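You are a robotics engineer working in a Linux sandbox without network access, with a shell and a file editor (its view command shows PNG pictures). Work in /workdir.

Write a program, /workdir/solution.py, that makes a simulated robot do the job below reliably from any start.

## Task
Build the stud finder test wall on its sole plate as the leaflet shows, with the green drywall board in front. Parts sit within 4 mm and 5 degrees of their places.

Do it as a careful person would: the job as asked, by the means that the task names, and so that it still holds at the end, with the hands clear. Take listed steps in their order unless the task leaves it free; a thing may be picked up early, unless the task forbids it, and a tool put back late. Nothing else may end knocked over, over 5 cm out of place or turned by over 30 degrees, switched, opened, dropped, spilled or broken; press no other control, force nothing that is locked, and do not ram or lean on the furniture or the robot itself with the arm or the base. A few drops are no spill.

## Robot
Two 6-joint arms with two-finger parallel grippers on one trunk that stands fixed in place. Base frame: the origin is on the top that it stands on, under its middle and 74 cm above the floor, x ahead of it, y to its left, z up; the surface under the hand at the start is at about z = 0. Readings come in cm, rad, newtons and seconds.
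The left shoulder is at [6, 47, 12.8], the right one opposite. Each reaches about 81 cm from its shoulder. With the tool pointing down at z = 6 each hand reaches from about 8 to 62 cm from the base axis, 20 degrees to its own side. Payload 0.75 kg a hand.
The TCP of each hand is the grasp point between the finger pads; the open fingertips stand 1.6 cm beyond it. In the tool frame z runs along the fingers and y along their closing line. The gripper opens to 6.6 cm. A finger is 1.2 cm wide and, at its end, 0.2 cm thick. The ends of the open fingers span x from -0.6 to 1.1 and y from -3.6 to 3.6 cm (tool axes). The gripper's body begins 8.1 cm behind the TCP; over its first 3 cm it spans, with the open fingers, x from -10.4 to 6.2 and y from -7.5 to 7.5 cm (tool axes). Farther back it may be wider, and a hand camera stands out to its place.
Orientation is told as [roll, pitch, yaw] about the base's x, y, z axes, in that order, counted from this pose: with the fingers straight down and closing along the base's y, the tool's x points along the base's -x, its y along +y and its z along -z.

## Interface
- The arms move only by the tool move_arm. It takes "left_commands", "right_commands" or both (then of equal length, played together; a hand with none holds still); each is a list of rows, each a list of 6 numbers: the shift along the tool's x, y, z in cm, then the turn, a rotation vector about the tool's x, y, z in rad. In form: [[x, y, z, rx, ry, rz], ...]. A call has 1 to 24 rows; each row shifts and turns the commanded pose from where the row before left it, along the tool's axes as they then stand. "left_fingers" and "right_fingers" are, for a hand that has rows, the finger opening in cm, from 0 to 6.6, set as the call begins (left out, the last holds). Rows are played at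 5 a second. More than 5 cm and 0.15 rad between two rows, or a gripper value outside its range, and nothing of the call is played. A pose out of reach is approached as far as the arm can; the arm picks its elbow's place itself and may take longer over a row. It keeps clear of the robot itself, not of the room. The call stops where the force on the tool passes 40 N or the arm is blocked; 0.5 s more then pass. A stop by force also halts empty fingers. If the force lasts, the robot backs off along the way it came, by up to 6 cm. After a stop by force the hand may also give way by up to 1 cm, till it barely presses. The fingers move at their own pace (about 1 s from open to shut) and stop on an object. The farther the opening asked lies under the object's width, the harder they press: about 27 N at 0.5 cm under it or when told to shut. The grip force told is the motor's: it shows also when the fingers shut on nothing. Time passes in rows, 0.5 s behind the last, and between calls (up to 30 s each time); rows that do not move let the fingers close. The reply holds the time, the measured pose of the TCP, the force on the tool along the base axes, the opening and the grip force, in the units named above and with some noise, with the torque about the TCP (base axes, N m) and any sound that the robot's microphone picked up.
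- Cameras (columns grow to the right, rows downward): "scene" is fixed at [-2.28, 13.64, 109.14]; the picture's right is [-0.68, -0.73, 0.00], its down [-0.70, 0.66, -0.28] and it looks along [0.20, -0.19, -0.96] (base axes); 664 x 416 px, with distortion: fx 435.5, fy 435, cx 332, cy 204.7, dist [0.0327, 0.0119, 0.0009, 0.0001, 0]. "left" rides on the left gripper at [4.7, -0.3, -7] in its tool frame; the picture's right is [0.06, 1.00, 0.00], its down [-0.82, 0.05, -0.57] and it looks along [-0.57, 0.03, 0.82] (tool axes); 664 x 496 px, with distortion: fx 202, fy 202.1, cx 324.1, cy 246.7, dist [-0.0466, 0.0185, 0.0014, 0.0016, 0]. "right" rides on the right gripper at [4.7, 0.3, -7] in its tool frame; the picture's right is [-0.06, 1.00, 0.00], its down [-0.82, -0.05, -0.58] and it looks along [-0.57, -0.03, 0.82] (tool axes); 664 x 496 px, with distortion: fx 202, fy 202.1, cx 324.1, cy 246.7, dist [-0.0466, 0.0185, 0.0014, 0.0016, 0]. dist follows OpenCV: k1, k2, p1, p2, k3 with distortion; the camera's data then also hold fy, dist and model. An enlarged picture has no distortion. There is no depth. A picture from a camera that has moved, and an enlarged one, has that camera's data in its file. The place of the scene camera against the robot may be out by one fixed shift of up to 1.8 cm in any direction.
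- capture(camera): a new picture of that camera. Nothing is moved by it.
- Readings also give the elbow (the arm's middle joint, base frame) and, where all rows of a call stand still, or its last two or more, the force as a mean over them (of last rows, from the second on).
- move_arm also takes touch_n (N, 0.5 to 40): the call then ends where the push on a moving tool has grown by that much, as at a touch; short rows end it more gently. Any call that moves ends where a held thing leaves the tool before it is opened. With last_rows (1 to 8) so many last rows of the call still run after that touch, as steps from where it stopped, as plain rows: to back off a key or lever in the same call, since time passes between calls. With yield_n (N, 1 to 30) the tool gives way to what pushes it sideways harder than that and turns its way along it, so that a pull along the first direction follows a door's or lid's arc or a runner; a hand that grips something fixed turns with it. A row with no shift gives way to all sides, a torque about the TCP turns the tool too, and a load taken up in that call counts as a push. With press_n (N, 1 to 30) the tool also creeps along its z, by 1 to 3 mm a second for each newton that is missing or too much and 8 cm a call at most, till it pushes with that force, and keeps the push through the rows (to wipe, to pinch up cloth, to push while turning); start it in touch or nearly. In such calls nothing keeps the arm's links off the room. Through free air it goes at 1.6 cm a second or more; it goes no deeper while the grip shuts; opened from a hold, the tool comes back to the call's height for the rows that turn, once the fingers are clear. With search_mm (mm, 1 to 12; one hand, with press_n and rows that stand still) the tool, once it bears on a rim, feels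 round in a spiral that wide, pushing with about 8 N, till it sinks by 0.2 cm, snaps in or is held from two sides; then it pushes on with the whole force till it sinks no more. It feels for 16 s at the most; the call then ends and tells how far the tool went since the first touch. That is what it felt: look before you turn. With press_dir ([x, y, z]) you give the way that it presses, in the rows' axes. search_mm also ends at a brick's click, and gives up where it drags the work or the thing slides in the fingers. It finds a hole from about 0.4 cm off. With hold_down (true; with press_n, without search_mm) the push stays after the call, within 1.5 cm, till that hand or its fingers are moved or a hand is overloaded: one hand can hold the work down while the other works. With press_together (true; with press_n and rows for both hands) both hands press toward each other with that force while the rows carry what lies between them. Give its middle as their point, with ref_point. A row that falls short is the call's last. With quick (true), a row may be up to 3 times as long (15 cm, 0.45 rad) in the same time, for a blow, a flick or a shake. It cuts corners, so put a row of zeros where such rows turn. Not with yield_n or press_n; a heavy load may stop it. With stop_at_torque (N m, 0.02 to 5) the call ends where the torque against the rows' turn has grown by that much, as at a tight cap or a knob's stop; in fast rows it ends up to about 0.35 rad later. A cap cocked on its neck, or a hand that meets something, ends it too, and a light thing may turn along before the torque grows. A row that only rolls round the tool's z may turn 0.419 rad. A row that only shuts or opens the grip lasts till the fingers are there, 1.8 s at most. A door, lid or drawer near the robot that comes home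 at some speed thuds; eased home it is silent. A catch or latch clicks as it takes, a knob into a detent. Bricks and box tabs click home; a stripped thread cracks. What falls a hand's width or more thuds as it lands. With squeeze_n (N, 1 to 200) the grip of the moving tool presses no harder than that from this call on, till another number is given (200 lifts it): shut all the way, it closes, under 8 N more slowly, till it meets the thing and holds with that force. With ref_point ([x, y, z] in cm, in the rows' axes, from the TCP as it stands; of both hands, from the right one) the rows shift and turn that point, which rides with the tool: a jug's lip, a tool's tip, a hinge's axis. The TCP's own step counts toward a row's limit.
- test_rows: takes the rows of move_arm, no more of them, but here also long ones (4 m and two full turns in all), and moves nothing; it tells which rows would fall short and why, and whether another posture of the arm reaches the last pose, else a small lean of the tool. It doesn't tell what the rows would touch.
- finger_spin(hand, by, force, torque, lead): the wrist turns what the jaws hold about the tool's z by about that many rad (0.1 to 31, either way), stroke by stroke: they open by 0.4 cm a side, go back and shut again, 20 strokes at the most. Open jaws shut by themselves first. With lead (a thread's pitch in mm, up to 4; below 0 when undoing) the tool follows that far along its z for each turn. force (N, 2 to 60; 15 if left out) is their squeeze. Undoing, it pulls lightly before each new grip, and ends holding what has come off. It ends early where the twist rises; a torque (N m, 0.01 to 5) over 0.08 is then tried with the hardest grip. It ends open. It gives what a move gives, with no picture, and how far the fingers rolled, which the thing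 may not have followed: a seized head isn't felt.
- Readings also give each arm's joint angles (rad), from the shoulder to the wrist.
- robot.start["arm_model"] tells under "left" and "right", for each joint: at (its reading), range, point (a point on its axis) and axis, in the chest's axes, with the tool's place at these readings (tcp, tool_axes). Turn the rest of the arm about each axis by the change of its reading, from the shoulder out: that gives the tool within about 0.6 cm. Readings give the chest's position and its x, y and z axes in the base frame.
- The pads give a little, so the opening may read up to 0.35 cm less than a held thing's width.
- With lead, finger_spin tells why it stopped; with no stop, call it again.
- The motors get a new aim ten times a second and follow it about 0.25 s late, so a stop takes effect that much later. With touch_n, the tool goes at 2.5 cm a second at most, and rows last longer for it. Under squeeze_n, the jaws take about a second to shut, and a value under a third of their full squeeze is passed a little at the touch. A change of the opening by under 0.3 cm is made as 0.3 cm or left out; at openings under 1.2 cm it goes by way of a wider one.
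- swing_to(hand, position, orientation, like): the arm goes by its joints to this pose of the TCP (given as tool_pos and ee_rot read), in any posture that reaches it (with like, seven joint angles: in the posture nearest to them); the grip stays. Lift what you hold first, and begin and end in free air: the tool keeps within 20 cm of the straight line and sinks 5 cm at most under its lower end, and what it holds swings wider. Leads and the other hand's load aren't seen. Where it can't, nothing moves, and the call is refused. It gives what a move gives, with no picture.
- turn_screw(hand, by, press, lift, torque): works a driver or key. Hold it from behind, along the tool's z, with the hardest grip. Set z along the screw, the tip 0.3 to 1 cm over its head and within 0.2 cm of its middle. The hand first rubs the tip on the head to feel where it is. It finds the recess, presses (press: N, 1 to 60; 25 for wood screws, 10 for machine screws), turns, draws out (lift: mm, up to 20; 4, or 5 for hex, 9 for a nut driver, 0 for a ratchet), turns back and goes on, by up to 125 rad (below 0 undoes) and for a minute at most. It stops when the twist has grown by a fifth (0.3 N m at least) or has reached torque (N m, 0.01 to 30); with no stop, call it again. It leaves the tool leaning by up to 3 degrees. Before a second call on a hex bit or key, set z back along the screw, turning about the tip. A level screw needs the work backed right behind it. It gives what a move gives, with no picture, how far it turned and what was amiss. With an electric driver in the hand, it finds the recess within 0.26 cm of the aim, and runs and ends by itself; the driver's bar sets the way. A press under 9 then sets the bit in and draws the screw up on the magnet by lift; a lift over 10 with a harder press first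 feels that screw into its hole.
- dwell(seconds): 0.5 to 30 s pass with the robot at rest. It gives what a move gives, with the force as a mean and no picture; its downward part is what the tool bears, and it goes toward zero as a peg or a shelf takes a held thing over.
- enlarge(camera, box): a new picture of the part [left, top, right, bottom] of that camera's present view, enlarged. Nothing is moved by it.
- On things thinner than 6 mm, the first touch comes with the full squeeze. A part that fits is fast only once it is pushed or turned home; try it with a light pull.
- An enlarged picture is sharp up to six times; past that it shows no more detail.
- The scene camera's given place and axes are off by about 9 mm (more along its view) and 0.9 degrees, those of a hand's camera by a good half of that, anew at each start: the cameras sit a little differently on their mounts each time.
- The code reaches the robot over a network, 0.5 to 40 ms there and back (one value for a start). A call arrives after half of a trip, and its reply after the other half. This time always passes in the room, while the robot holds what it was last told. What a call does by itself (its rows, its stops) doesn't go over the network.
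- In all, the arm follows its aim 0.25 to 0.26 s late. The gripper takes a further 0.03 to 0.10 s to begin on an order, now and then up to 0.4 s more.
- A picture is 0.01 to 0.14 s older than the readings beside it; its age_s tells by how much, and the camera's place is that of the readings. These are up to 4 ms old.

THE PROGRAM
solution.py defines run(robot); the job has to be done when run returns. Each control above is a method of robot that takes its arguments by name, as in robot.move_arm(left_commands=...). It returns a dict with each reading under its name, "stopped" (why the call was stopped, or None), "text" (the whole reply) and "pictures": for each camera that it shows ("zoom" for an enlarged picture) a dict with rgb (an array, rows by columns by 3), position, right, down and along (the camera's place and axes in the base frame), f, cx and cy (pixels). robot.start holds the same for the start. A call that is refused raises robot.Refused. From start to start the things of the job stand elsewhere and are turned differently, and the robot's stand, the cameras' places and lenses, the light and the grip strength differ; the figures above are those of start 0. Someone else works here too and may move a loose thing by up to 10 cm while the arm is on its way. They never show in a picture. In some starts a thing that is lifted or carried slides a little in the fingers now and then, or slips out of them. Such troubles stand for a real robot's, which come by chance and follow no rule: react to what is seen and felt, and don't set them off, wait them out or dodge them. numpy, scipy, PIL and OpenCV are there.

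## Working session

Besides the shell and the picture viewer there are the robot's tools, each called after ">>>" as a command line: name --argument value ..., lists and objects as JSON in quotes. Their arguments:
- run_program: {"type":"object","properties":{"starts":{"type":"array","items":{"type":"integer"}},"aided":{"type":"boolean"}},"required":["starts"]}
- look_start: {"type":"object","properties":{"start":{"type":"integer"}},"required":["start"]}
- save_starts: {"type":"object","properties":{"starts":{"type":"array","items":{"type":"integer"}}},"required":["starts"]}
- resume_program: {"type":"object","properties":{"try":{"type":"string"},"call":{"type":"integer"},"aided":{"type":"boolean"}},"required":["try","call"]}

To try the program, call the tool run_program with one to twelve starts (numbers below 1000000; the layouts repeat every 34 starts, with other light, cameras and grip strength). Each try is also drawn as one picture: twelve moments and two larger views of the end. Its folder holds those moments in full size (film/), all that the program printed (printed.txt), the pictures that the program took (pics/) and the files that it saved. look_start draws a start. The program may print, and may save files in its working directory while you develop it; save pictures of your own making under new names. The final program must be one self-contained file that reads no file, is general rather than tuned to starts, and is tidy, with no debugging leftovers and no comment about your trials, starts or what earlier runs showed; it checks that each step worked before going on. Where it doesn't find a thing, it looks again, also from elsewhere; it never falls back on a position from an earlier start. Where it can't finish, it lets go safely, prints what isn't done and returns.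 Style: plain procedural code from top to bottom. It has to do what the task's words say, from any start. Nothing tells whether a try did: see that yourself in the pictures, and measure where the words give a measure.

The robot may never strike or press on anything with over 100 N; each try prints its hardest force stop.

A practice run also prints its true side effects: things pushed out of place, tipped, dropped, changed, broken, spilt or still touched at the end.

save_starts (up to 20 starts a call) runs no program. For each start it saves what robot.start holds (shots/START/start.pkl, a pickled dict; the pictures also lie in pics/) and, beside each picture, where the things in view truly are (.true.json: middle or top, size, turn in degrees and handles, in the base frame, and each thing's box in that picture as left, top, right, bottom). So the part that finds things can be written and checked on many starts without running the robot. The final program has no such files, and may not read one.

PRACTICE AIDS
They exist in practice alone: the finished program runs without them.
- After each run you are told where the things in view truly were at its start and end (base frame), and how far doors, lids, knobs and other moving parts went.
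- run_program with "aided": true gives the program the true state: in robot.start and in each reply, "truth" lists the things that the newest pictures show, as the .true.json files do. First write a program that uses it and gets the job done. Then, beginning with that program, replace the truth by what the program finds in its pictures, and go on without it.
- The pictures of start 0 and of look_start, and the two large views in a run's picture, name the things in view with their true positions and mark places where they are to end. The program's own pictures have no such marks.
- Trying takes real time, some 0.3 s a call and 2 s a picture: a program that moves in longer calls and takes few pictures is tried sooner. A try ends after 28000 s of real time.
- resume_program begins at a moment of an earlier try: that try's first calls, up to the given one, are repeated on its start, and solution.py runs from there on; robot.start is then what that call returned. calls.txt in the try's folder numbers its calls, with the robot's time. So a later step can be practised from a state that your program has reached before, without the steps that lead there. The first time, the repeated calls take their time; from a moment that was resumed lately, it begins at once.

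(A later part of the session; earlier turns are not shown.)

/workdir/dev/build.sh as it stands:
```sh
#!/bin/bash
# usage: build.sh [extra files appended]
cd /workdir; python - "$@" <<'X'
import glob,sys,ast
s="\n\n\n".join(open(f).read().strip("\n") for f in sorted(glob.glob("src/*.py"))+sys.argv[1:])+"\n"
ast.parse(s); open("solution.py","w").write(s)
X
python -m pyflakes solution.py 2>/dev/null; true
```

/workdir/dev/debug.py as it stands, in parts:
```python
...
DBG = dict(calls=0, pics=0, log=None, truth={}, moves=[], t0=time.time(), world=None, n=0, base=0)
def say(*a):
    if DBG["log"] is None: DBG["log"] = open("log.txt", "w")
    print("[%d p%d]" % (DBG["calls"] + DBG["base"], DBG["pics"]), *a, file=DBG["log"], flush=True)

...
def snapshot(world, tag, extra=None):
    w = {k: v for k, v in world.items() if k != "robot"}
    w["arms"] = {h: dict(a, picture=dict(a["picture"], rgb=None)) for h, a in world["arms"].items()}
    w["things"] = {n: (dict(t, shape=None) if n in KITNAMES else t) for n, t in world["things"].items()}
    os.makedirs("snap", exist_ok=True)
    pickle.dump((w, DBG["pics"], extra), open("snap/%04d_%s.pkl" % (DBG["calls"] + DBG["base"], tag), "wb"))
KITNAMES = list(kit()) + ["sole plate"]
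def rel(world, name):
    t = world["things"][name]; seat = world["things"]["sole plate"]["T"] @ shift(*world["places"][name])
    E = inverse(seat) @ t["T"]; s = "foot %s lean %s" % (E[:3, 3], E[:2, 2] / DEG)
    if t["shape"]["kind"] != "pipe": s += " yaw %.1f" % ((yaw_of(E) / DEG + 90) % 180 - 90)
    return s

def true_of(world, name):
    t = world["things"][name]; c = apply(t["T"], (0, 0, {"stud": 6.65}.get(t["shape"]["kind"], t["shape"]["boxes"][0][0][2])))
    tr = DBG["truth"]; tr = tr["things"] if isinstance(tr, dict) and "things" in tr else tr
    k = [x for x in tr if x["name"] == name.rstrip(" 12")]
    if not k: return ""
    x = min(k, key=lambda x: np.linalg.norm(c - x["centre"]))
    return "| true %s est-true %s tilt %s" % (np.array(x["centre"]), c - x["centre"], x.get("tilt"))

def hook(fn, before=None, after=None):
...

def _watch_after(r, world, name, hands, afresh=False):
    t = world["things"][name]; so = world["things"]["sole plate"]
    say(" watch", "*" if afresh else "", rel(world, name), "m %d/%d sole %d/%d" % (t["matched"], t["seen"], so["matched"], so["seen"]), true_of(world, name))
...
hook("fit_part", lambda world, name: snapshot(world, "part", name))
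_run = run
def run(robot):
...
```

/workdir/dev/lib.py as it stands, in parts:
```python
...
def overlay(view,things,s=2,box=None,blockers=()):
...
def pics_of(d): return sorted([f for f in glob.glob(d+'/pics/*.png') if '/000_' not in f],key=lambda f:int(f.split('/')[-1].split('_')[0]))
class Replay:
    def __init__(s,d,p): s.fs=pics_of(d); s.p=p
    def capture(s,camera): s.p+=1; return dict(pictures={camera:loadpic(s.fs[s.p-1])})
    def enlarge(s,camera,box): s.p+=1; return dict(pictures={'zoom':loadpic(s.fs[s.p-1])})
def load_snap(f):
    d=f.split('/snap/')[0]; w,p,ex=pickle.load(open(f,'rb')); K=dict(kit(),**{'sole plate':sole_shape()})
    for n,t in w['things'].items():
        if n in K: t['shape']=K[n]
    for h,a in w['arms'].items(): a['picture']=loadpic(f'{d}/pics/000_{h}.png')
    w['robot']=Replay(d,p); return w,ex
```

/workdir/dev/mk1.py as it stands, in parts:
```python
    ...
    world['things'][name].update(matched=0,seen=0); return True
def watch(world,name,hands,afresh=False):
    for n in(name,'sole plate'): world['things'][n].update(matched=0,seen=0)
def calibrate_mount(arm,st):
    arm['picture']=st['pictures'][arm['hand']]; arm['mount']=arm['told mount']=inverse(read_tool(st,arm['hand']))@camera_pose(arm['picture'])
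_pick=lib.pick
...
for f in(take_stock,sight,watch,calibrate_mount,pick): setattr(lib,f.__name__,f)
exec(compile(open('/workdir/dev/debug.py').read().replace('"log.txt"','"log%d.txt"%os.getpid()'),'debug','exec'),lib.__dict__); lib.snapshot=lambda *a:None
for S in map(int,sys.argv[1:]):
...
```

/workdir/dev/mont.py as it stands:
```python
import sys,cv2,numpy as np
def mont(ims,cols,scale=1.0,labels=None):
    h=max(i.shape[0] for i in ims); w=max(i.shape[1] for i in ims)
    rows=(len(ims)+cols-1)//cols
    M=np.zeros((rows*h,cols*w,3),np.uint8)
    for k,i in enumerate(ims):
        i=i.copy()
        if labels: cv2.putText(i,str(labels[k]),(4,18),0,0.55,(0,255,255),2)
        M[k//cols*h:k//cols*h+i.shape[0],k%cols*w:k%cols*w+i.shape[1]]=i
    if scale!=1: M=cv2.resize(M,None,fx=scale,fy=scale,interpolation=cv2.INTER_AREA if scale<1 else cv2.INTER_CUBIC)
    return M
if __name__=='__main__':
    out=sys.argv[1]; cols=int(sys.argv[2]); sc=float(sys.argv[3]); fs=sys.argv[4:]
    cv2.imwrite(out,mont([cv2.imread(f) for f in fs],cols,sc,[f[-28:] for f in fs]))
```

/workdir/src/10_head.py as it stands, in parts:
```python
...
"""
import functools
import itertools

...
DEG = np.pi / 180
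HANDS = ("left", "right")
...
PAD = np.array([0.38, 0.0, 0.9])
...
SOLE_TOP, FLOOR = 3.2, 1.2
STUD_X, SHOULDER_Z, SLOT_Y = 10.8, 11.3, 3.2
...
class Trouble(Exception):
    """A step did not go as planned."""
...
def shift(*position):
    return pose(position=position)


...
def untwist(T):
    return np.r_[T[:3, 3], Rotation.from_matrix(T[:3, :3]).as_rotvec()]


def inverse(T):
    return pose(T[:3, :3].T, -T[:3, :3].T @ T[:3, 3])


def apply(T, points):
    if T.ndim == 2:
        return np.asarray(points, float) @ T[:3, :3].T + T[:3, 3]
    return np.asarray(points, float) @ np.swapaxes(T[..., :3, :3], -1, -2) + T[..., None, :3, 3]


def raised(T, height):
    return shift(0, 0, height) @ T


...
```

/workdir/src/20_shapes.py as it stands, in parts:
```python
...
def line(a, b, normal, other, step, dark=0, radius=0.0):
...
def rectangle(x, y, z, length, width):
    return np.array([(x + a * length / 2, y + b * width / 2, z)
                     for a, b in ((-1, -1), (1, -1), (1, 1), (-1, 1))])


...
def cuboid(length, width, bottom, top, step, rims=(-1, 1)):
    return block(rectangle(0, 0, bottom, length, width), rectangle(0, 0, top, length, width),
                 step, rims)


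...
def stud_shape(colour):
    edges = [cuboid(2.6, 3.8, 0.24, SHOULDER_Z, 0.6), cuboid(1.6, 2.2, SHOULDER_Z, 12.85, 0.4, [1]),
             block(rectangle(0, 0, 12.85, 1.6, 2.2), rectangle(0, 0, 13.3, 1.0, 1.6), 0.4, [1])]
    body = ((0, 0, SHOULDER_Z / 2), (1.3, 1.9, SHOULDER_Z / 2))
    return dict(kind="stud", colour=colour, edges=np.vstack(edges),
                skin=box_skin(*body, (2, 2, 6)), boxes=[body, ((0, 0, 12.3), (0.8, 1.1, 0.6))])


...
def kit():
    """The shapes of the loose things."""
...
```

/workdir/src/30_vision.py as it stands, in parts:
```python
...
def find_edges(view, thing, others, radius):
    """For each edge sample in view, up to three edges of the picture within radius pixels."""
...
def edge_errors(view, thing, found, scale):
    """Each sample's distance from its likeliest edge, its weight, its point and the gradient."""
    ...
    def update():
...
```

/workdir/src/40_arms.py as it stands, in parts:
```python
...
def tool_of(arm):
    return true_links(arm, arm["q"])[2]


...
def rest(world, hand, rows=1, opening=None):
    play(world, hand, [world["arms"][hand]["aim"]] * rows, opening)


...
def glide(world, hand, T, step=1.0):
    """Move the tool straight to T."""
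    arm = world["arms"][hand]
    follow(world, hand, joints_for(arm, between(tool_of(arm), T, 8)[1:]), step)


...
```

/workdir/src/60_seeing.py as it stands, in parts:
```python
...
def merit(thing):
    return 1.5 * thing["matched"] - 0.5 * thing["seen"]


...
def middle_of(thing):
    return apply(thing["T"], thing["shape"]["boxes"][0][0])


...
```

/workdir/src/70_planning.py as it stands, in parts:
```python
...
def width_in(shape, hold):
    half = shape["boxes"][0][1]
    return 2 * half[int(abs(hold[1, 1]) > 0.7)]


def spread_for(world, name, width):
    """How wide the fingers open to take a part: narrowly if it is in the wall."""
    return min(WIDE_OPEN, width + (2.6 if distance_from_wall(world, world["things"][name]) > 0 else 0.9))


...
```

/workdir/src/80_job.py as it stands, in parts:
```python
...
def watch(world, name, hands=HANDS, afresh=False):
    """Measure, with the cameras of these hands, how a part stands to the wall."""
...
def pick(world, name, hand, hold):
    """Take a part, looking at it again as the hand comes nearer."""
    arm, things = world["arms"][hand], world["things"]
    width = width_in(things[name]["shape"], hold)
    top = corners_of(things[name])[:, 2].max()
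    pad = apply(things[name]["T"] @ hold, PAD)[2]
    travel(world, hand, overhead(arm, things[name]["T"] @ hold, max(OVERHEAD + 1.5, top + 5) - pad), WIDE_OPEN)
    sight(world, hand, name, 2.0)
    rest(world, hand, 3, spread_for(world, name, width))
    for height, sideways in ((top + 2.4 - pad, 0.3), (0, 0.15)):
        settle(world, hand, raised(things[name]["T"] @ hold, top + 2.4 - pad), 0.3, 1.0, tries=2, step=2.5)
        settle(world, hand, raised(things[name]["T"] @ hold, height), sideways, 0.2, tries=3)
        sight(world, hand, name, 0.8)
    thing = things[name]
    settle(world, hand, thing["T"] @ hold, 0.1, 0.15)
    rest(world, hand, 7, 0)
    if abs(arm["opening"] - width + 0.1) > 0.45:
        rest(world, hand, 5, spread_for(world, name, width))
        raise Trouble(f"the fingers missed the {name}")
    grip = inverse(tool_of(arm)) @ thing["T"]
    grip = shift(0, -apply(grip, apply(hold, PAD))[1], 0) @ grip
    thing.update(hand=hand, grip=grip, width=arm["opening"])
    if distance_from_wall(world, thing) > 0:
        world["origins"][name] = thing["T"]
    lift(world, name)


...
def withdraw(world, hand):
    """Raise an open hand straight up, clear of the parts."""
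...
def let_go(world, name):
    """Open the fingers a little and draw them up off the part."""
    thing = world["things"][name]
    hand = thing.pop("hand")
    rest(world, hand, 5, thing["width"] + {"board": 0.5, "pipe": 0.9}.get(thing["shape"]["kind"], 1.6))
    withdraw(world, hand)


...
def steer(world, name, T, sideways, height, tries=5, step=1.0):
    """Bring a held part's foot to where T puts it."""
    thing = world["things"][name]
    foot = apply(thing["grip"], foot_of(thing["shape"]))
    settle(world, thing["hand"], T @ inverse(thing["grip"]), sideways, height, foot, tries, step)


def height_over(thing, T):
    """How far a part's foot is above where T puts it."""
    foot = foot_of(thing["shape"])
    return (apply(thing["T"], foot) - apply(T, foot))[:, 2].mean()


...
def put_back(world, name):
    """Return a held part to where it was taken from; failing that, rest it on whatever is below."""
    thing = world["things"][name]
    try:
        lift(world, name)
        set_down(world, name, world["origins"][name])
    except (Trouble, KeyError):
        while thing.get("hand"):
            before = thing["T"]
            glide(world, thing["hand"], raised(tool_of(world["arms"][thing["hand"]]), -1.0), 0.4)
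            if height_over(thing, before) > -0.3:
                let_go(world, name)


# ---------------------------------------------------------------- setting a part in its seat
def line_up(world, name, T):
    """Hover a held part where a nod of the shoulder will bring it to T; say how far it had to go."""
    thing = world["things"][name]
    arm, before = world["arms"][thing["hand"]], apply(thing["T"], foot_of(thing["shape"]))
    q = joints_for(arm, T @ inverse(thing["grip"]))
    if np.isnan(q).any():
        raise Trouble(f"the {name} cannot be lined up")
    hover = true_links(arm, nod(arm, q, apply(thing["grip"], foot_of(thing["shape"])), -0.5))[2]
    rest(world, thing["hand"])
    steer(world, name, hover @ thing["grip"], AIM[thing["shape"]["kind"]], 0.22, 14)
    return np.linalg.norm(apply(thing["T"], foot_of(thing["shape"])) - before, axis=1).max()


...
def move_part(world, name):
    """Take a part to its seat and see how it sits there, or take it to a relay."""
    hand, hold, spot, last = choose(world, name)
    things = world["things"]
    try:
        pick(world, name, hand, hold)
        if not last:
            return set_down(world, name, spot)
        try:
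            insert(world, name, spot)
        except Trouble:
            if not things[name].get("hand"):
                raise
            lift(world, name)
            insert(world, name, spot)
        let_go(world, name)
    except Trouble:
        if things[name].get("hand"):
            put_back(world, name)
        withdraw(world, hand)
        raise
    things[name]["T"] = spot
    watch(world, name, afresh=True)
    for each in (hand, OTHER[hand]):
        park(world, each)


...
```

```bash
cd /workdir && python - <<'E'
def sub(f,a,b):
    s=open(f).read(); assert s.count(a)==1,(f,a,s.count(a)); open(f,'w').write(s.replace(a,b))
f='src/80_job.py'
sub(f,'''        rest(world, hand, 5, spread_for(world, name, width))
        raise Trouble(f"the fingers missed''','''        raise Trouble(f"the fingers missed''')
sub(f,'''        if things[name].get("hand"):
            put_back(world, name)
        withdraw(world, hand)
        raise
''','''        if things[name].get("hand"):
            put_back(world, name)
        else:
            rest(world, hand, 5, max(world["arms"][hand]["opening"], width_in(things[name]["shape"], hold) + 0.9))
            withdraw(world, hand)
        raise
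''')
sub(f,'''            before = thing["T"]
            glide(world, thing["hand"], raised(tool_of(world["arms"][thing["hand"]]), -1.0), 0.4)
            if height_over(thing, before) > -0.3:
                let_go(world, name)
''','''            before = thing["T"]
            with contextlib.suppress(Trouble):
                steer(world, name, raised(before, -1.0), 9, 0.3, 1, 0.4)
            if thing.get("hand") and height_over(thing, before) > -0.3:
                let_go(world, name)
''')
sub('src/10_head.py','import functools\n','import contextlib\nimport functools\n')
f='dev/debug.py'
s=open(f).read()
i=s.index('def _watch_after'); j=s.index('_run = run')
s=s[:i]+'''def _watch_after(r, world, name, hands=HANDS, afresh=False):
    t = world["things"][name]; so = world["things"]["sole plate"]
    g = ""
    if t.get("hand") and DBG.get("grip") is not None:
        d = untwist(shift(*-PAD) @ t["grip"] @ inverse(DBG["grip"]) @ shift(*PAD)); g = "dgrip %s %s" % (d[:3], np.round(d[3:] / DEG, 1))
    say(" watch" + ("*" if afresh else " ") + str(len(hands)), rel(world, name), "m %d/%d sole %d/%d" % (t["matched"], t["seen"], so["matched"], so["seen"]), g, true_of(world, name))
def _watch_before(world, name, *a, **k):
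    snapshot(world, "watch", ((name,) + a, k)); DBG["grip"] = world["things"][name].get("grip")
def _sight_before(world, hand, name, reach):
    snapshot(world, "sight", (hand, name, reach)); DBG["old"] = world["things"][name]["T"]; DBG["oldtool"] = tool_of(world["arms"][hand])
def _sight_after(r, world, hand, name, reach):
    t = world["things"][name]; d = apply(inverse(tool_of(world["arms"][hand])), middle_of(t)) - apply(inverse(DBG["oldtool"]), middle_of(dict(t, T=DBG["old"])))
    say(" sight moved", d, "m %d/%d" % (t["matched"], t["seen"]), true_of(world, name))
def _steer_before(*a, **k): DBG["c0"] = DBG["calls"]
def _after(tag):
    def f(r, world, name, T, *a, **k):
        t = world["things"][name]; seat = world["things"]["sole plate"]["T"] @ shift(*world["places"][name])
        say(" %s %.2f (%d)" % (tag, T[2, 3] - seat[2, 3], DBG["calls"] - DBG["c0"]), rel(world, name), "Fz %.0f" % DBG["force"][t["hand"]][2])
    return f
def _play_after(r, world, hand, aims, opening=None, **k):
    a = world["arms"][hand]; DBG["moves"].append((DBG["calls"], hand, np.array(aims), a["q"], a["play"], DBG["force"][hand]))
def _dip_before(*a, **k): DBG["c0"] = DBG["calls"]; DBG["dips"] = DBG.get("dips", 0) + 1
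hook("watch", _watch_before, _watch_after)
hook("sight", _sight_before, _sight_after)
hook("steer", _steer_before, _after("steer"))
hook("dip", _dip_before, _after("dip"))
hook("play", None, _play_after)
hook("choose", None, lambda r, world, name: say("CHOOSE", name, r[0], "lean %.0f" % np.degrees(np.arccos(-r[1][2, 2])), "pad", apply(r[1], PAD), "to", r[2][:3, 3], r[3], "t=%.0f" % (time.time() - DBG["t0"])))
hook("pick", None, lambda r, world, name, hand, hold: say("PICK opening %.2f" % world["arms"][hand]["opening"]))
hook("post", None, lambda r, world, hand, name, T: say(" post", hand, "eye-work", apply(inverse(world["things"]["sole plate"]["T"]) @ tool_of(world["arms"][hand]), world["arms"][hand]["mount"][:3, 3]) - world["places"][name]))
hook("enter", lambda *a: DBG.update(dips=0, p0=DBG["pics"]), lambda r, world, name, seat, gate: say("ENTERED", name, gate, "dips", DBG["dips"], "pics", DBG["pics"] - DBG["p0"]))
hook("put_back", lambda world, name: say("PUT BACK", name))
def _stock_before(world): DBG.update(world=world); snapshot(world, "stock")
hook("take_stock", _stock_before, lambda r, world: say("STOCK", {n: tuple(np.round(middle_of(t), 1).tolist()) + (round(float(t.get("evidence", 0)), 1),) for n, t in world["things"].items() if n in kit() and not t.get("seated")}))
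hook("fit_part", lambda world, name: snapshot(world, "part", name), lambda r, world, name: say("SEATED", name, rel(world, name), true_of(world, name)))
'''+s[j:]
s=s.replace('''    w["things"] = {n: (dict(t, shape=None) if n in KITNAMES else t) for n, t in world["things"].items()}''','''    for k in ("things", "last seen"): w[k] = {n: (dict(t, shape=None) if n in KITNAMES else t) for n, t in world[k].items()}''')
s=s.replace('dict(a, picture=dict(a["picture"], rgb=None))','dict(a, picture=dict(a.get("picture", {}), rgb=None))')
open(f,'w').write(s)
sub('dev/lib.py','''    for n,t in w['things'].items():
        if n in K''','''    for n,t in list(w['things'].items())+list(w.get('last seen',{}).items()):
        if n in K''')
sub('dev/lib.py','''class Replay:
''','''class Replay:
    class Refused(Exception): pass
''')
f='dev/mk1.py'
sub(f,"def watch(world,name,hands,afresh=False):","def watch(world,name,hands=HANDS,afresh=False):")
sub(f,'''def calibrate_mount(arm,st):
''','''def calibrate_mount(world,hand):
    arm=world['arms'][hand]; st=world['robot'].start
''')
E
mkdir -p /tmp/mk; rm -f /tmp/mk/*; cd dev; (python mk1.py 0 2 &  python mk1.py 7 16; wait); grep -h "TROUBLE\|Error" /tmp/mk/*.txt | head
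```

```text
The wall is built.
7 calls 266 rows 2399 19s
The wall is built.
0 calls 257 rows 2403 25s
The wall is built.
16 calls 256 rows 2406 28s
The wall is built.
2 calls 251 rows 2351 23s
```

```bash
cd /workdir && cat > dev/rw.py <<'E'
import lib
from lib import *
def rewatch(f,old=False):
    w,ex=load_snap(f); S=w['things']['sole plate']['T']
    if old:
        for n,t in w['things'].items():
            if t.get('seated'):
                E=inverse(S)@t['T']; E[:2,3]*=.9895; E[2,3]=FLOOR+(SHOULDER_Z if n=='top plate' else 0); t['T']=S@E
    V=[]; R=[]; name=ex[0][0]; r0=lib.refit
    def refit(*a):
        r=r0(*a); R.append(r); t=r[1][name]; E=inverse(S@shift(*w['places'][name]))@t['T']
        print('   trial',t['matched'],t['seen'],E[:3,3],E[:2,2]/DEG); return r
    lib.refit=refit; t0=time.time()
    try: lib.watch(w,*ex[0],**(dict(afresh=True) if old else ex[1]))
    except Trouble as e: print(e)
    lib.refit=r0; print('%.1fs'%(time.time()-t0))
    v,wall=max(R,key=lambda r:merit(r[1][name]))
    return w,v,wall
if __name__=='__main__':
    ims=[]
    for a in sys.argv[2:]:
        w,vs,T=rewatch(glob.glob('/workdir/runs/%s/snap/%04d_watch.pkl'%(sys.argv[1],int(a)))[0],sys.argv[1].startswith('012'))
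        print({k:(int(t['matched']),t['seen']) for k,t in T.items()})
        ims+=[overlay(v,list(T.values()),1.5) for v in vs]
    cv2.imwrite('/tmp/m1.png',mont(ims,2,1/1.3))
E
cd dev; python rw.py 012_start16 296;  python rw.py 012_start2 503
```

```text
   trial 19 41 [-0.13  0.03  2.09] [0.84 0.36]
   trial 22 22 [0.3  0.49 2.1 ] [-0.28 -1.37]
   trial 22 22 [0.32 0.47 2.12] [-0.38 -1.35]
   trial 22 22 [0.3  0.49 2.1 ] [-0.33 -1.42]
3.9s
{'sole plate': (204, 229), 'top plate': (122, 128), 'pine stud 1': (41, 45), 'pine stud 2': (0, 0), 'copper pipe': (22, 22), 'steel stud': (66, 73)}
   trial 6 25 [-0.02  0.12  2.61] [-0.14 -0.22]
   trial 21 21 [-0.69  0.51  2.64] [ 3.13 -2.21]
   trial 19 19 [-0.61  0.59  2.51] [ 2.75 -2.66]
   trial 20 20 [-0.71  0.49  2.65] [ 3.19 -2.12]
4.0s
{'sole plate': (167, 193), 'top plate': (124, 137), 'pine stud 1': (40, 48), 'pine stud 2': (0, 0), 'copper pipe': (14, 14), 'blue conduit': (21, 21), 'white pipe': (14, 14), 'steel stud': (55, 64)}
```

View /tmp/m1.png

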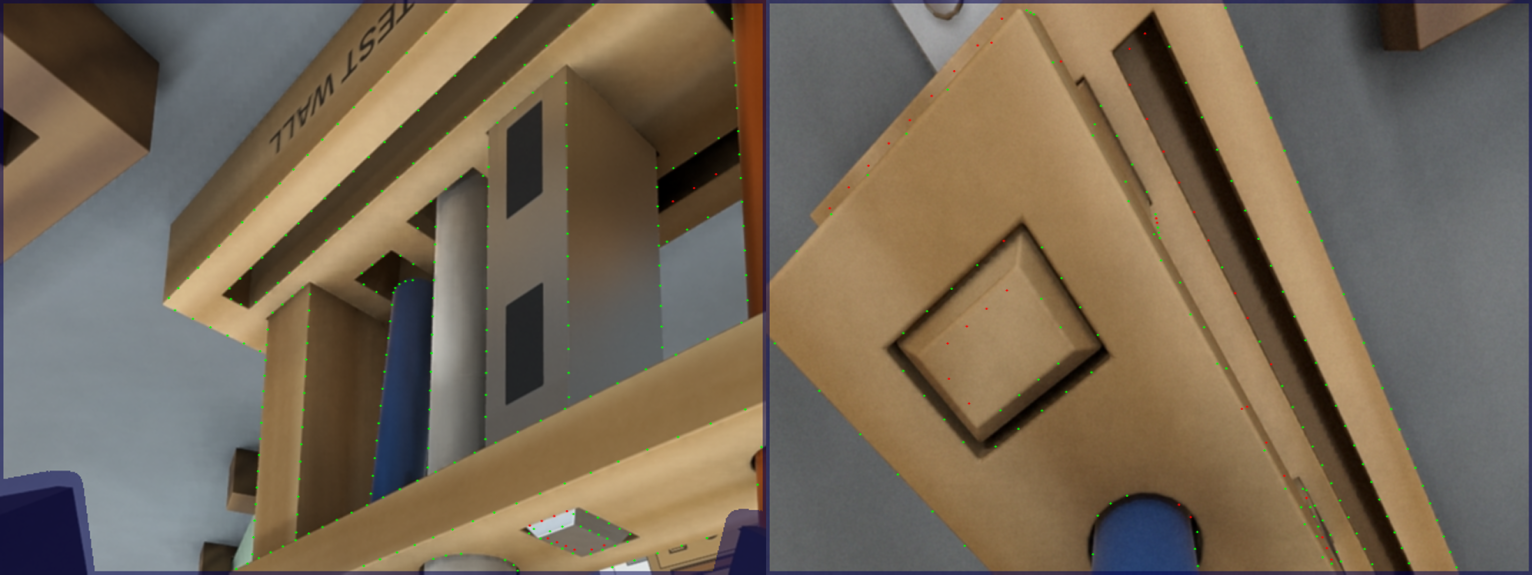

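```bash
cd /workdir && grep -n "CHOOSE\|INSERTED\|watch \*" runs/012_start2/log.txt | cut -c1-110 | head -24; grep -n "CHOOSE\|INSERTED\|watch \*" runs/012_start16/log.txt | cut -c1-110 | head -24
```

```text
4:[23 p8] CHOOSE pine stud 1 right lean 28 pad [0.  0.  9.8] to [ 30.44 -14.2    1.3 ] True t=81
10:[47 p13]  watch * foot [ 0.03 -0.17  4.69] lean [-0.2   0.73] yaw 0.3 m 130/178 sole 276/279 | true [ 30.9 
18:[64 p20]  watch * foot [-0.06  0.    0.14] lean [-0.14 -0.04] yaw 0.2 m 75/91 sole 173/173 | true [ 31.  -1
19:[66 p20] INSERTED pine stud 1 True
20:[66 p20] CHOOSE pine stud 2 left lean 10 pad [0.  0.  9.8] to [30.28  7.63  1.3 ] True t=164
26:[82 p25]  watch * foot [-0.11  0.03  4.91] lean [-0.08 -0.1 ] yaw -0.2 m 149/206 sole 311/320 | true [31.  
54:[153 p52]  watch * foot [ 0.05 -0.05  0.14] lean [-0.08  0.13] yaw -0.3 m 80/105 sole 220/223 | true [31.  
55:[154 p52] INSERTED pine stud 2 True
56:[154 p52] CHOOSE steel stud left lean 20 pad [0.  0.  9.8] to [30.36 -3.29  1.3 ] True t=285
62:[175 p57]  watch * foot [0.23 0.15 4.12] lean [0.39 0.04] yaw -0.5 m 151/202 sole 285/289 | true [31.2 -3.3
88:[233 p82]  watch * foot [ 0.04 -0.01  0.08] lean [-0.04 -0.29] yaw -0.2 m 92/112 sole 196/198 | true [31.  
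89:[234 p82] INSERTED steel stud True
90:[234 p82] CHOOSE top plate left lean 12 pad [0.   0.   1.15] to [30.36 -3.29 13.  ] True t=404
96:[252 p87]  watch * foot [0.49 0.12 3.57] lean [ 1.02 -0.43] yaw -0.0 m 278/311 sole 164/164 | true [31.2 -3
104:[272 p94]  watch * foot [ 0.07 -0.01 -0.21] lean [-0.12 -0.32] yaw -0.0 m 216/237 sole 161/161 | true [31.
105:[273 p94] INSERTED top plate True
106:[273 p94] CHOOSE copper pipe left lean 28 pad [ 0.   0.  13.8] to [30.32  2.17  1.3 ] True t=480
112:[298 p99]  watch * foot [ 0.27 -0.14 15.99] lean [-0.18  0.39] m 97/131 sole 305/312 | true [31.   2.2 24.
121:[317 p107]  watch * foot [ 0.03 -0.08  3.69] lean [0.26 0.14] m 66/89 sole 312/317 | true [31.   2.4 12.6]
129:[335 p114]  watch * foot [-0.02  0.04  0.13] lean [-0.35  0.73] m 57/61 sole 216/216 | true [31.1  2.4  9.
130:[337 p114] INSERTED copper pipe True
131:[337 p114] CHOOSE white pipe right lean 20 pad [ 0.   0.  13.8] to [30.39 -7.12  1.3 ] True t=587
137:[355 p119]  watch * foot [-0.27  0.32 16.11] lean [ 1.52 -0.24] m 103/132 sole 264/264 | true [31.4 -6.6 2
150:[386 p131]  watch * foot [ 0.15 -0.14  3.77] lean [ 0.5  -0.15] m 49/77 sole 277/290 | true [30.9 -6.9 12.
4:[22 p8] CHOOSE pine stud 2 left lean 20 pad [0.  0.  9.8] to [26.55 -8.63  1.3 ] True t=81
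10:[42 p13]  watch * foot [ 0.62 -0.03  4.29] lean [-0.25  0.09] yaw 0.1 m 149/205 sole 304/304 | true [26.  -
28:[78 p30]  watch * foot [ 0.16 -0.    0.24] lean [ 0.2  -0.09] yaw -0.6 m 96/107 sole 203/204 | true [26.  -
29:[80 p30] INSERTED pine stud 2 True
30:[80 p30] CHOOSE pine stud 1 left lean 0 pad [0.  0.  9.8] to [26.09 13.2   1.3 ] True t=179
36:[97 p35]  watch * foot [ 0.23 -0.18  5.05] lean [-0.76  0.67] yaw -0.4 m 127/190 sole 405/409 | true [25.9 
48:[124 p46]  watch * foot [0.04 0.04 0.15] lean [-0.42 -0.19] yaw 0.3 m 94/107 sole 258/258 | true [26.  12.8
49:[125 p46] INSERTED pine stud 1 True
50:[125 p46] CHOOSE steel stud left lean 0 pad [0.  0.  9.8] to [26.32  2.28  1.3 ] True t=247
56:[143 p51]  watch * foot [0.04 0.02 4.69] lean [ 0.29 -0.08] yaw -0.5 m 118/169 sole 450/456 | true [26.1  1
64:[166 p58]  watch * foot [0.03 0.03 0.18] lean [-0.23 -0.2 ] yaw -0.1 m 91/105 sole 179/179 | true [26.   2.
65:[167 p58] INSERTED steel stud True
66:[167 p58] CHOOSE top plate left lean 0 pad [0.   0.   1.15] to [26.32  2.28 13.  ] True t=317
72:[185 p63]  watch * foot [0.22 0.22 4.32] lean [-0.29 -0.54] yaw -0.1 m 295/326 sole 182/183 | true [26.2  1
80:[204 p70]  watch * foot [ 0.18  0.05 -0.19] lean [-0.06 -0.09] yaw -0.1 m 197/237 sole 173/174 | true [26.1
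81:[205 p70] INSERTED top plate True
82:[205 p70] CHOOSE copper pipe left lean 36 pad [ 0.   0.  13.8] to [26.2   7.74  1.3 ] True t=385
88:[228 p75]  watch * foot [ 0.6   0.25 16.22] lean [-0.78  0.16] m 107/134 sole 295/303 | true [26.3  7.  25.
101:[264 p87]  watch * foot [ 0.02 -0.07  3.33] lean [0.13 0.18] m 68/93 sole 316/323 | true [26.   7.4 12.2] 
```

```bash
cd /workdir/dev && cat > t3.py <<'E'
import io,contextlib
from rw import *
def near(d,c):
    fs=sorted(glob.glob(f'/workdir/runs/{d}/snap/*_watch.pkl')); return [f for f in fs if int(f.split('/')[-1][:4])<=c-1][-1]
data=[]
for d,c in (('012_start2',64),('012_start2',153),('012_start2',233),('012_start2',252),('012_start2',298),('012_start16',78),('012_start16',124),('012_start16',166),('012_start16',185),('012_start16',228)):
    with contextlib.redirect_stdout(io.StringIO()): w,vs,T=rewatch(near(d,c),True)
    data.append((vs,T))
def score(edges):
    m=s=0
    for vs,T in data:
        for n,t in T.items():
            if t['shape']['kind']!='stud' or t.get('hand'): continue
            th=dict(t,shape=dict(t['shape'],edges=edges))
            for v in vs:
                f=find_edges(v,th,[o for o in T.values() if o is not t],2*v['zoom'])
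                if f: e,wt=edge_errors(v,th,f,1.)[:2]; m+=((wt>.01)*np.exp(-(e/.6/v['zoom'])**2)).sum(); s+=len(e)
    return m/s
def rim(a,b,z): 
    r=rectangle(0,0,z,a,b); return np.vstack([line(r[i-1],r[i],(0,0,1),(0,0,1),.2) for i in range(4)])
print('top'); 
for z in (13.2,13.25,13.3,13.35,13.4): print(z,np.array([score(rim(a,a+.6,z)) for a in (1,1.1,1.2,1.3,1.4)]))
print('mid')
for z in (12.7,12.8,12.9,13,13.1): print(z,np.array([score(cuboid(a,a+.6,12,z,.2,[1])[np.abs(cuboid(a,a+.6,12,z,.2,[1])[:,5])<.5]) for a in (1.5,1.6,1.7)]))
print('shoulder',[ (z,round(score(rim(2.6,3.8,z)),2)) for z in (11.2,11.25,11.3,11.35,11.4)])
vs,T=data[3]; ims=[overlay(v,list(T.values()),1.5) for v in vs]
cv2.imwrite('/tmp/m1.png',mont(ims,2,1/1.3))
E
python t3.py
```

```text
top
13.2 [0.31 0.36 0.38 0.3  0.27]
13.25 [0.44 0.53 0.47 0.3  0.25]
13.3 [0.5  0.52 0.47 0.34 0.29]
13.35 [0.37 0.4  0.44 0.38 0.32]
13.4 [0.28 0.35 0.37 0.33 0.3 ]
midTraceback (most recent call last):
  File "/workdir/dev/t3.py", line 24, in <module>
    for z in (12.7,12.8,12.9,13,13.1): print(z,np.array([score(cuboid(a,a+.6,12,z,.2,[1])[np.abs(cuboid(a,a+.6,12,z,.2,[1])[:,5])<.5]) for a in (1.5,1.6,1.7)]))
                                                         ~~~~~^^^^^^^^^^^^^^^^^^^^^^^^^^^^^^^^^^^^^^^^^^^^^^^^^^^^^^^^^^^^^^^^^^^^^^^^
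  File "/workdir/dev/t3.py", line 18, in score
    return m/s
           ~^~
ZeroDivisionError: division by zero
```

```bash
cd /workdir/dev && python - <<'E'
s=open('t3.py').read(); s=s[:s.index("print('top')")].replace('return m/s','return m/(s+1)')
s+='''
def lines(axis,off,z,half):
    out=[]
    for sg in (-1,1):
        a=np.array([sg*off,-half,z]);b=np.array([sg*off,half,z]); n=np.array([sg,0,0.])
        if axis: a,b,n=a[[1,0,2]],b[[1,0,2]],n[[1,0,2]]
        out.append(line(a,b,(0,0,1),n,.15))
    return np.vstack(out)
for axis,offs,half in ((0,np.arange(.4,.91,.05),.7),(1,np.arange(.7,1.21,.05),.45)):
    print('    ',offs)
    for z in (12.8,12.9,13,13.1,13.2,13.25,13.3,13.35): print('%.2f'%z,np.array([score(lines(axis,o,z,half)) for o in offs]))
'''
open('t3.py','w').write(s)
E
python t3.py
```

```text
     [0.4  0.45 0.5  0.55 0.6  0.65 0.7  0.75 0.8  0.85 0.9 ]
12.80 [0.   0.   0.   0.   0.   0.   0.   0.   0.19 0.13 0.11]
12.90 [0.16 0.18 0.18 0.16 0.2  0.23 0.26 0.31 0.48 0.46 0.34]
13.00 [0.21 0.14 0.19 0.1  0.09 0.15 0.16 0.23 0.22 0.24 0.38]
13.10 [0.22 0.2  0.15 0.19 0.13 0.16 0.14 0.12 0.17 0.22 0.26]
13.20 [0.24 0.28 0.3  0.32 0.33 0.3  0.29 0.28 0.32 0.32 0.25]
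13.25 [0.23 0.32 0.45 0.55 0.45 0.34 0.28 0.3  0.3  0.22 0.16]
13.30 [0.24 0.35 0.5  0.5  0.49 0.36 0.3  0.31 0.29 0.18 0.14]
13.35 [0.22 0.27 0.35 0.35 0.4  0.37 0.34 0.29 0.25 0.19 0.19]
     [0.7  0.75 0.8  0.85 0.9  0.95 1.   1.05 1.1  1.15 1.2 ]
12.80 [0.   0.   0.   0.   0.   0.   0.   0.   0.46 0.33 0.28]
12.90 [0.24 0.25 0.23 0.22 0.17 0.23 0.3  0.35 0.55 0.39 0.26]
13.00 [0.29 0.25 0.25 0.22 0.23 0.22 0.19 0.27 0.47 0.36 0.36]
13.10 [0.34 0.3  0.23 0.24 0.29 0.26 0.23 0.29 0.29 0.33 0.3 ]
13.20 [0.23 0.22 0.3  0.42 0.45 0.29 0.22 0.2  0.26 0.36 0.4 ]
13.25 [0.19 0.25 0.41 0.51 0.5  0.25 0.2  0.22 0.27 0.29 0.32]
13.30 [0.18 0.27 0.48 0.54 0.43 0.31 0.27 0.23 0.24 0.29 0.28]
13.35 [0.23 0.31 0.4  0.48 0.47 0.37 0.3  0.2  0.24 0.29 0.25]
```

```bash
cd /workdir && sed -i 's/SHOULDER_Z, 12.85, 0.4/SHOULDER_Z, 12.9, 0.4/; s/rectangle(0, 0, 12.85, 1.6, 2.2), rectangle(0, 0, 13.3, 1.0, 1.6)/rectangle(0, 0, 12.9, 1.6, 2.2), rectangle(0, 0, 13.3, 1.12, 1.72)/' src/20_shapes.py && grep -n "12.9" src/20_shapes.py && dev/build.sh dev/debug.py
```

```text
75:    edges = [cuboid(2.6, 3.8, 0.24, SHOULDER_Z, 0.6), cuboid(1.6, 2.2, SHOULDER_Z, 12.9, 0.4, [1]),
76:             block(rectangle(0, 0, 12.9, 1.6, 2.2), rectangle(0, 0, 13.3, 1.12, 1.72), 0.4, [1])]
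```

>>> run_program --starts '[2,16,7,12]' --aided true

```text
start 2: the program ran to its end; ended at 1669 s after 942 calls; force stops 0; side effects: none; picture: runs/014_start2/film.png
truly, at the start (base frame, cm): pine stud middle [43.2, 14.1, 6.7], turned -80.0 degrees; steel stud middle [40.2, 22.0, 6.7], turned -76.0 degrees; pine stud middle [19.6, 11.7, 6.7], turned -98.0 degrees; top plate middle [28.0, 34.0, 0.9], turned -178.0 degrees; copper pipe middle [19.4, -13.4, 8.5], turned -102.0 degrees; white pipe middle [18.1, -19.8, 8.5], turned -102.0 degrees; blue conduit middle [16.8, -26.2, 8.5], turned -102.0 degrees; drywall board middle [41.4, -36.3, 7.3], turned -68.0 degrees; plywood board middle [47.0, -34.0, 7.3], turned -68.0 degrees; board stand middle [44.2, -35.1, 1.3], turned -68.0 degrees; pipe block middle [18.1, -19.8, 1.5], turned -102.0 degrees; test wall leaflet middle [61.3, 1.6, 13.3], turned -93.0 degrees; sanding block middle [67.0, -33.0, 1.5], turned -98.0 degrees
truly, at the end (base frame, cm): pine stud middle [31.0, 7.8, 7.9], turned -90.0 degrees; steel stud middle [31.0, -3.0, 7.9], turned -90.0 degrees; pine stud middle [31.0, -13.8, 7.9], turned -90.0 degrees; top plate middle [31.0, -3.0, 13.4], turned -90.0 degrees; copper pipe middle [31.0, 2.4, 9.1], turned -119.0 degrees; white pipe middle [30.9, -6.7, 9.1], turned -100.0 degrees; blue conduit middle [30.9, -10.5, 9.1], turned -82.0 degrees; drywall board middle [41.4, -36.3, 7.3], turned -68.0 degrees; plywood board middle [56.8, -35.6, 3.0], turned -57.0 degrees; board stand middle [44.2, -35.1, 1.3], turned -68.0 degrees; pipe block middle [18.0, -19.9, 1.5], turned -102.0 degrees
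Stopped: no way to bring the plywood board to its place
Not in place: drywall board, plywood board

start 16: the program ran to its end; ended at 2447 s after 1307 calls; force stops 0; side effects: none; picture: runs/014_start16/film.png
truly, at the start (base frame, cm): pine stud middle [28.5, 34.5, 6.7], turned -58.0 degrees; steel stud middle [33.8, 27.4, 6.7], turned -115.0 degrees; pine stud middle [35.6, 13.0, 6.7], turned -129.0 degrees; top plate middle [5.5, 22.4, 0.9], turned -55.0 degrees; copper pipe middle [7.2, -11.2, 8.5], turned -77.0 degrees; white pipe middle [8.7, -17.5, 8.5], turned -77.0 degrees; blue conduit middle [10.2, -23.8, 8.5], turned -77.0 degrees; drywall board middle [37.2, -32.4, 7.3], turned -88.0 degrees; plywood board middle [43.2, -32.2, 7.3], turned -88.0 degrees; test wall leaflet middle [56.3, 18.9, 13.3], turned -88.0 degrees; board stand middle [40.2, -32.3, 1.3], turned -88.0 degrees; pipe block middle [8.7, -17.5, 1.5], turned -77.0 degrees; sanding block middle [62.0, -28.0, 1.5], turned -98.0 degrees
truly, at the end (base frame, cm): pine stud middle [26.0, 12.8, 7.9], turned -90.0 degrees; steel stud middle [26.0, 2.0, 7.9], turned -89.0 degrees; pine stud middle [26.0, -8.8, 7.9], turned -90.0 degrees; top plate middle [26.0, 2.0, 13.4], turned -90.0 degrees; copper pipe middle [25.9, 7.3, 9.1], turned -3.0 degrees; white pipe middle [26.0, -1.9, 9.1], turned -103.0 degrees; blue conduit middle [25.9, -5.5, 9.1], turned -80.0 degrees; drywall board middle [37.2, -32.4, 7.3], turned -88.0 degrees; plywood board middle [45.6, -43.3, 8.6], turned -96.0 degrees; board stand middle [40.2, -32.3, 1.3], turned -88.0 degrees; pipe block middle [8.7, -17.5, 1.5], turned -77.0 degrees
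Stopped: the plywood board is nowhere to be seen
Not in place: drywall board, plywood board

start 7: the program ran to its end; ended at 805 s after 411 calls; force stops 0; side effects: none; picture: runs/014_start7/film.png
truly, at the start (base frame, cm): pine stud middle [20.8, 33.4, 6.7], turned -89.0 degrees; steel stud middle [30.0, 56.8, 6.7], turned -80.0 degrees; pine stud middle [32.9, 43.0, 6.7], turned 18.0 degrees; top plate middle [20.8, 50.2, 0.9], turned -77.0 degrees; copper pipe middle [15.3, 0.7, 8.5], turned -74.0 degrees; white pipe middle [17.1, -5.6, 8.5], turned -74.0 degrees; blue conduit middle [18.9, -11.8, 8.5], turned -74.0 degrees; drywall board middle [30.3, -19.7, 7.3], turned -92.0 degrees; plywood board middle [36.3, -19.9, 7.3], turned -92.0 degrees; pipe block middle [17.1, -5.6, 1.5], turned -74.0 degrees; board stand middle [33.3, -19.8, 1.3], turned -92.0 degrees; test wall leaflet middle [54.1, 23.8, 13.3], turned -87.0 degrees; sanding block middle [67.0, -13.0, 1.5], turned -98.0 degrees
truly, at the end (base frame, cm): pine stud middle [31.0, 6.2, 7.9], turned -90.0 degrees; steel stud middle [31.0, 17.0, 7.9], turned -90.0 degrees; pine stud middle [31.0, 27.8, 7.9], turned -90.0 degrees; top plate middle [20.8, 50.2, 0.9], turned -77.0 degrees; copper pipe middle [15.3, 0.7, 8.5], turned -74.0 degrees; white pipe middle [17.1, -5.6, 8.5], turned -74.0 degrees; blue conduit middle [18.9, -11.8, 8.5], turned -74.0 degrees; drywall board middle [30.3, -19.7, 7.3], turned -92.0 degrees; plywood board middle [36.3, -19.9, 7.3], turned -92.0 degrees; board stand middle [33.3, -19.8, 1.3], turned -92.0 degrees
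Stopped: move_arm was refused: row 1 steps farther than a row can; nothing moved
Not in place: top plate, drywall board, plywood board, copper pipe, blue conduit, white pipe

start 12: the program ran to its end; ended at 729 s after 345 calls; force stops 0; side effects: none; picture: runs/014_start12/film.png
truly, at the start (base frame, cm): pine stud middle [34.6, 51.0, 6.7], turned -100.0 degrees; steel stud middle [43.1, 48.8, 6.7], turned -150.0 degrees; pine stud middle [21.2, 30.0, 6.7], turned -47.0 degrees; top plate middle [20.0, 52.2, 0.9], turned -85.0 degrees; copper pipe middle [22.4, -11.3, 8.5], turned -118.0 degrees; white pipe middle [19.3, -17.0, 8.5], turned -118.0 degrees; blue conduit middle [16.3, -22.7, 8.5], turned -118.0 degrees; drywall board middle [39.9, -8.8, 7.3], turned -122.0 degrees; plywood board middle [45.0, -12.0, 7.3], turned -122.0 degrees; board stand middle [42.4, -10.4, 1.3], turned -122.0 degrees; pipe block middle [19.3, -17.0, 1.5], turned -118.0 degrees; test wall leaflet middle [59.9, 31.8, 13.3], turned -98.0 degrees; sanding block middle [67.0, -13.0, 1.5], turned -98.0 degrees
truly, at the end (base frame, cm): pine stud middle [31.0, 27.8, 7.9], turned -90.0 degrees; steel stud middle [31.0, 17.0, 7.9], turned 90.0 degrees; pine stud middle [31.0, 6.2, 7.9], turned -90.0 degrees; top plate middle [20.0, 52.2, 0.9], turned -85.0 degrees; copper pipe middle [22.4, -11.3, 8.5], turned -118.0 degrees; white pipe middle [19.3, -17.0, 8.5], turned -118.0 degrees; blue conduit middle [16.3, -22.7, 8.5], turned -118.0 degrees; drywall board middle [39.9, -8.8, 7.3], turned -122.0 degrees; plywood board middle [45.0, -12.0, 7.3], turned -122.0 degrees; pipe block middle [19.3, -17.0, 1.5], turned -118.0 degrees; test wall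 leaflet middle [59.9, 31.8, 13.3], turned -98.0 degrees
Stopped: no way to bring the top plate to its place
Not in place: top plate, drywall board, plywood board, copper pipe, blue conduit, white pipe
```

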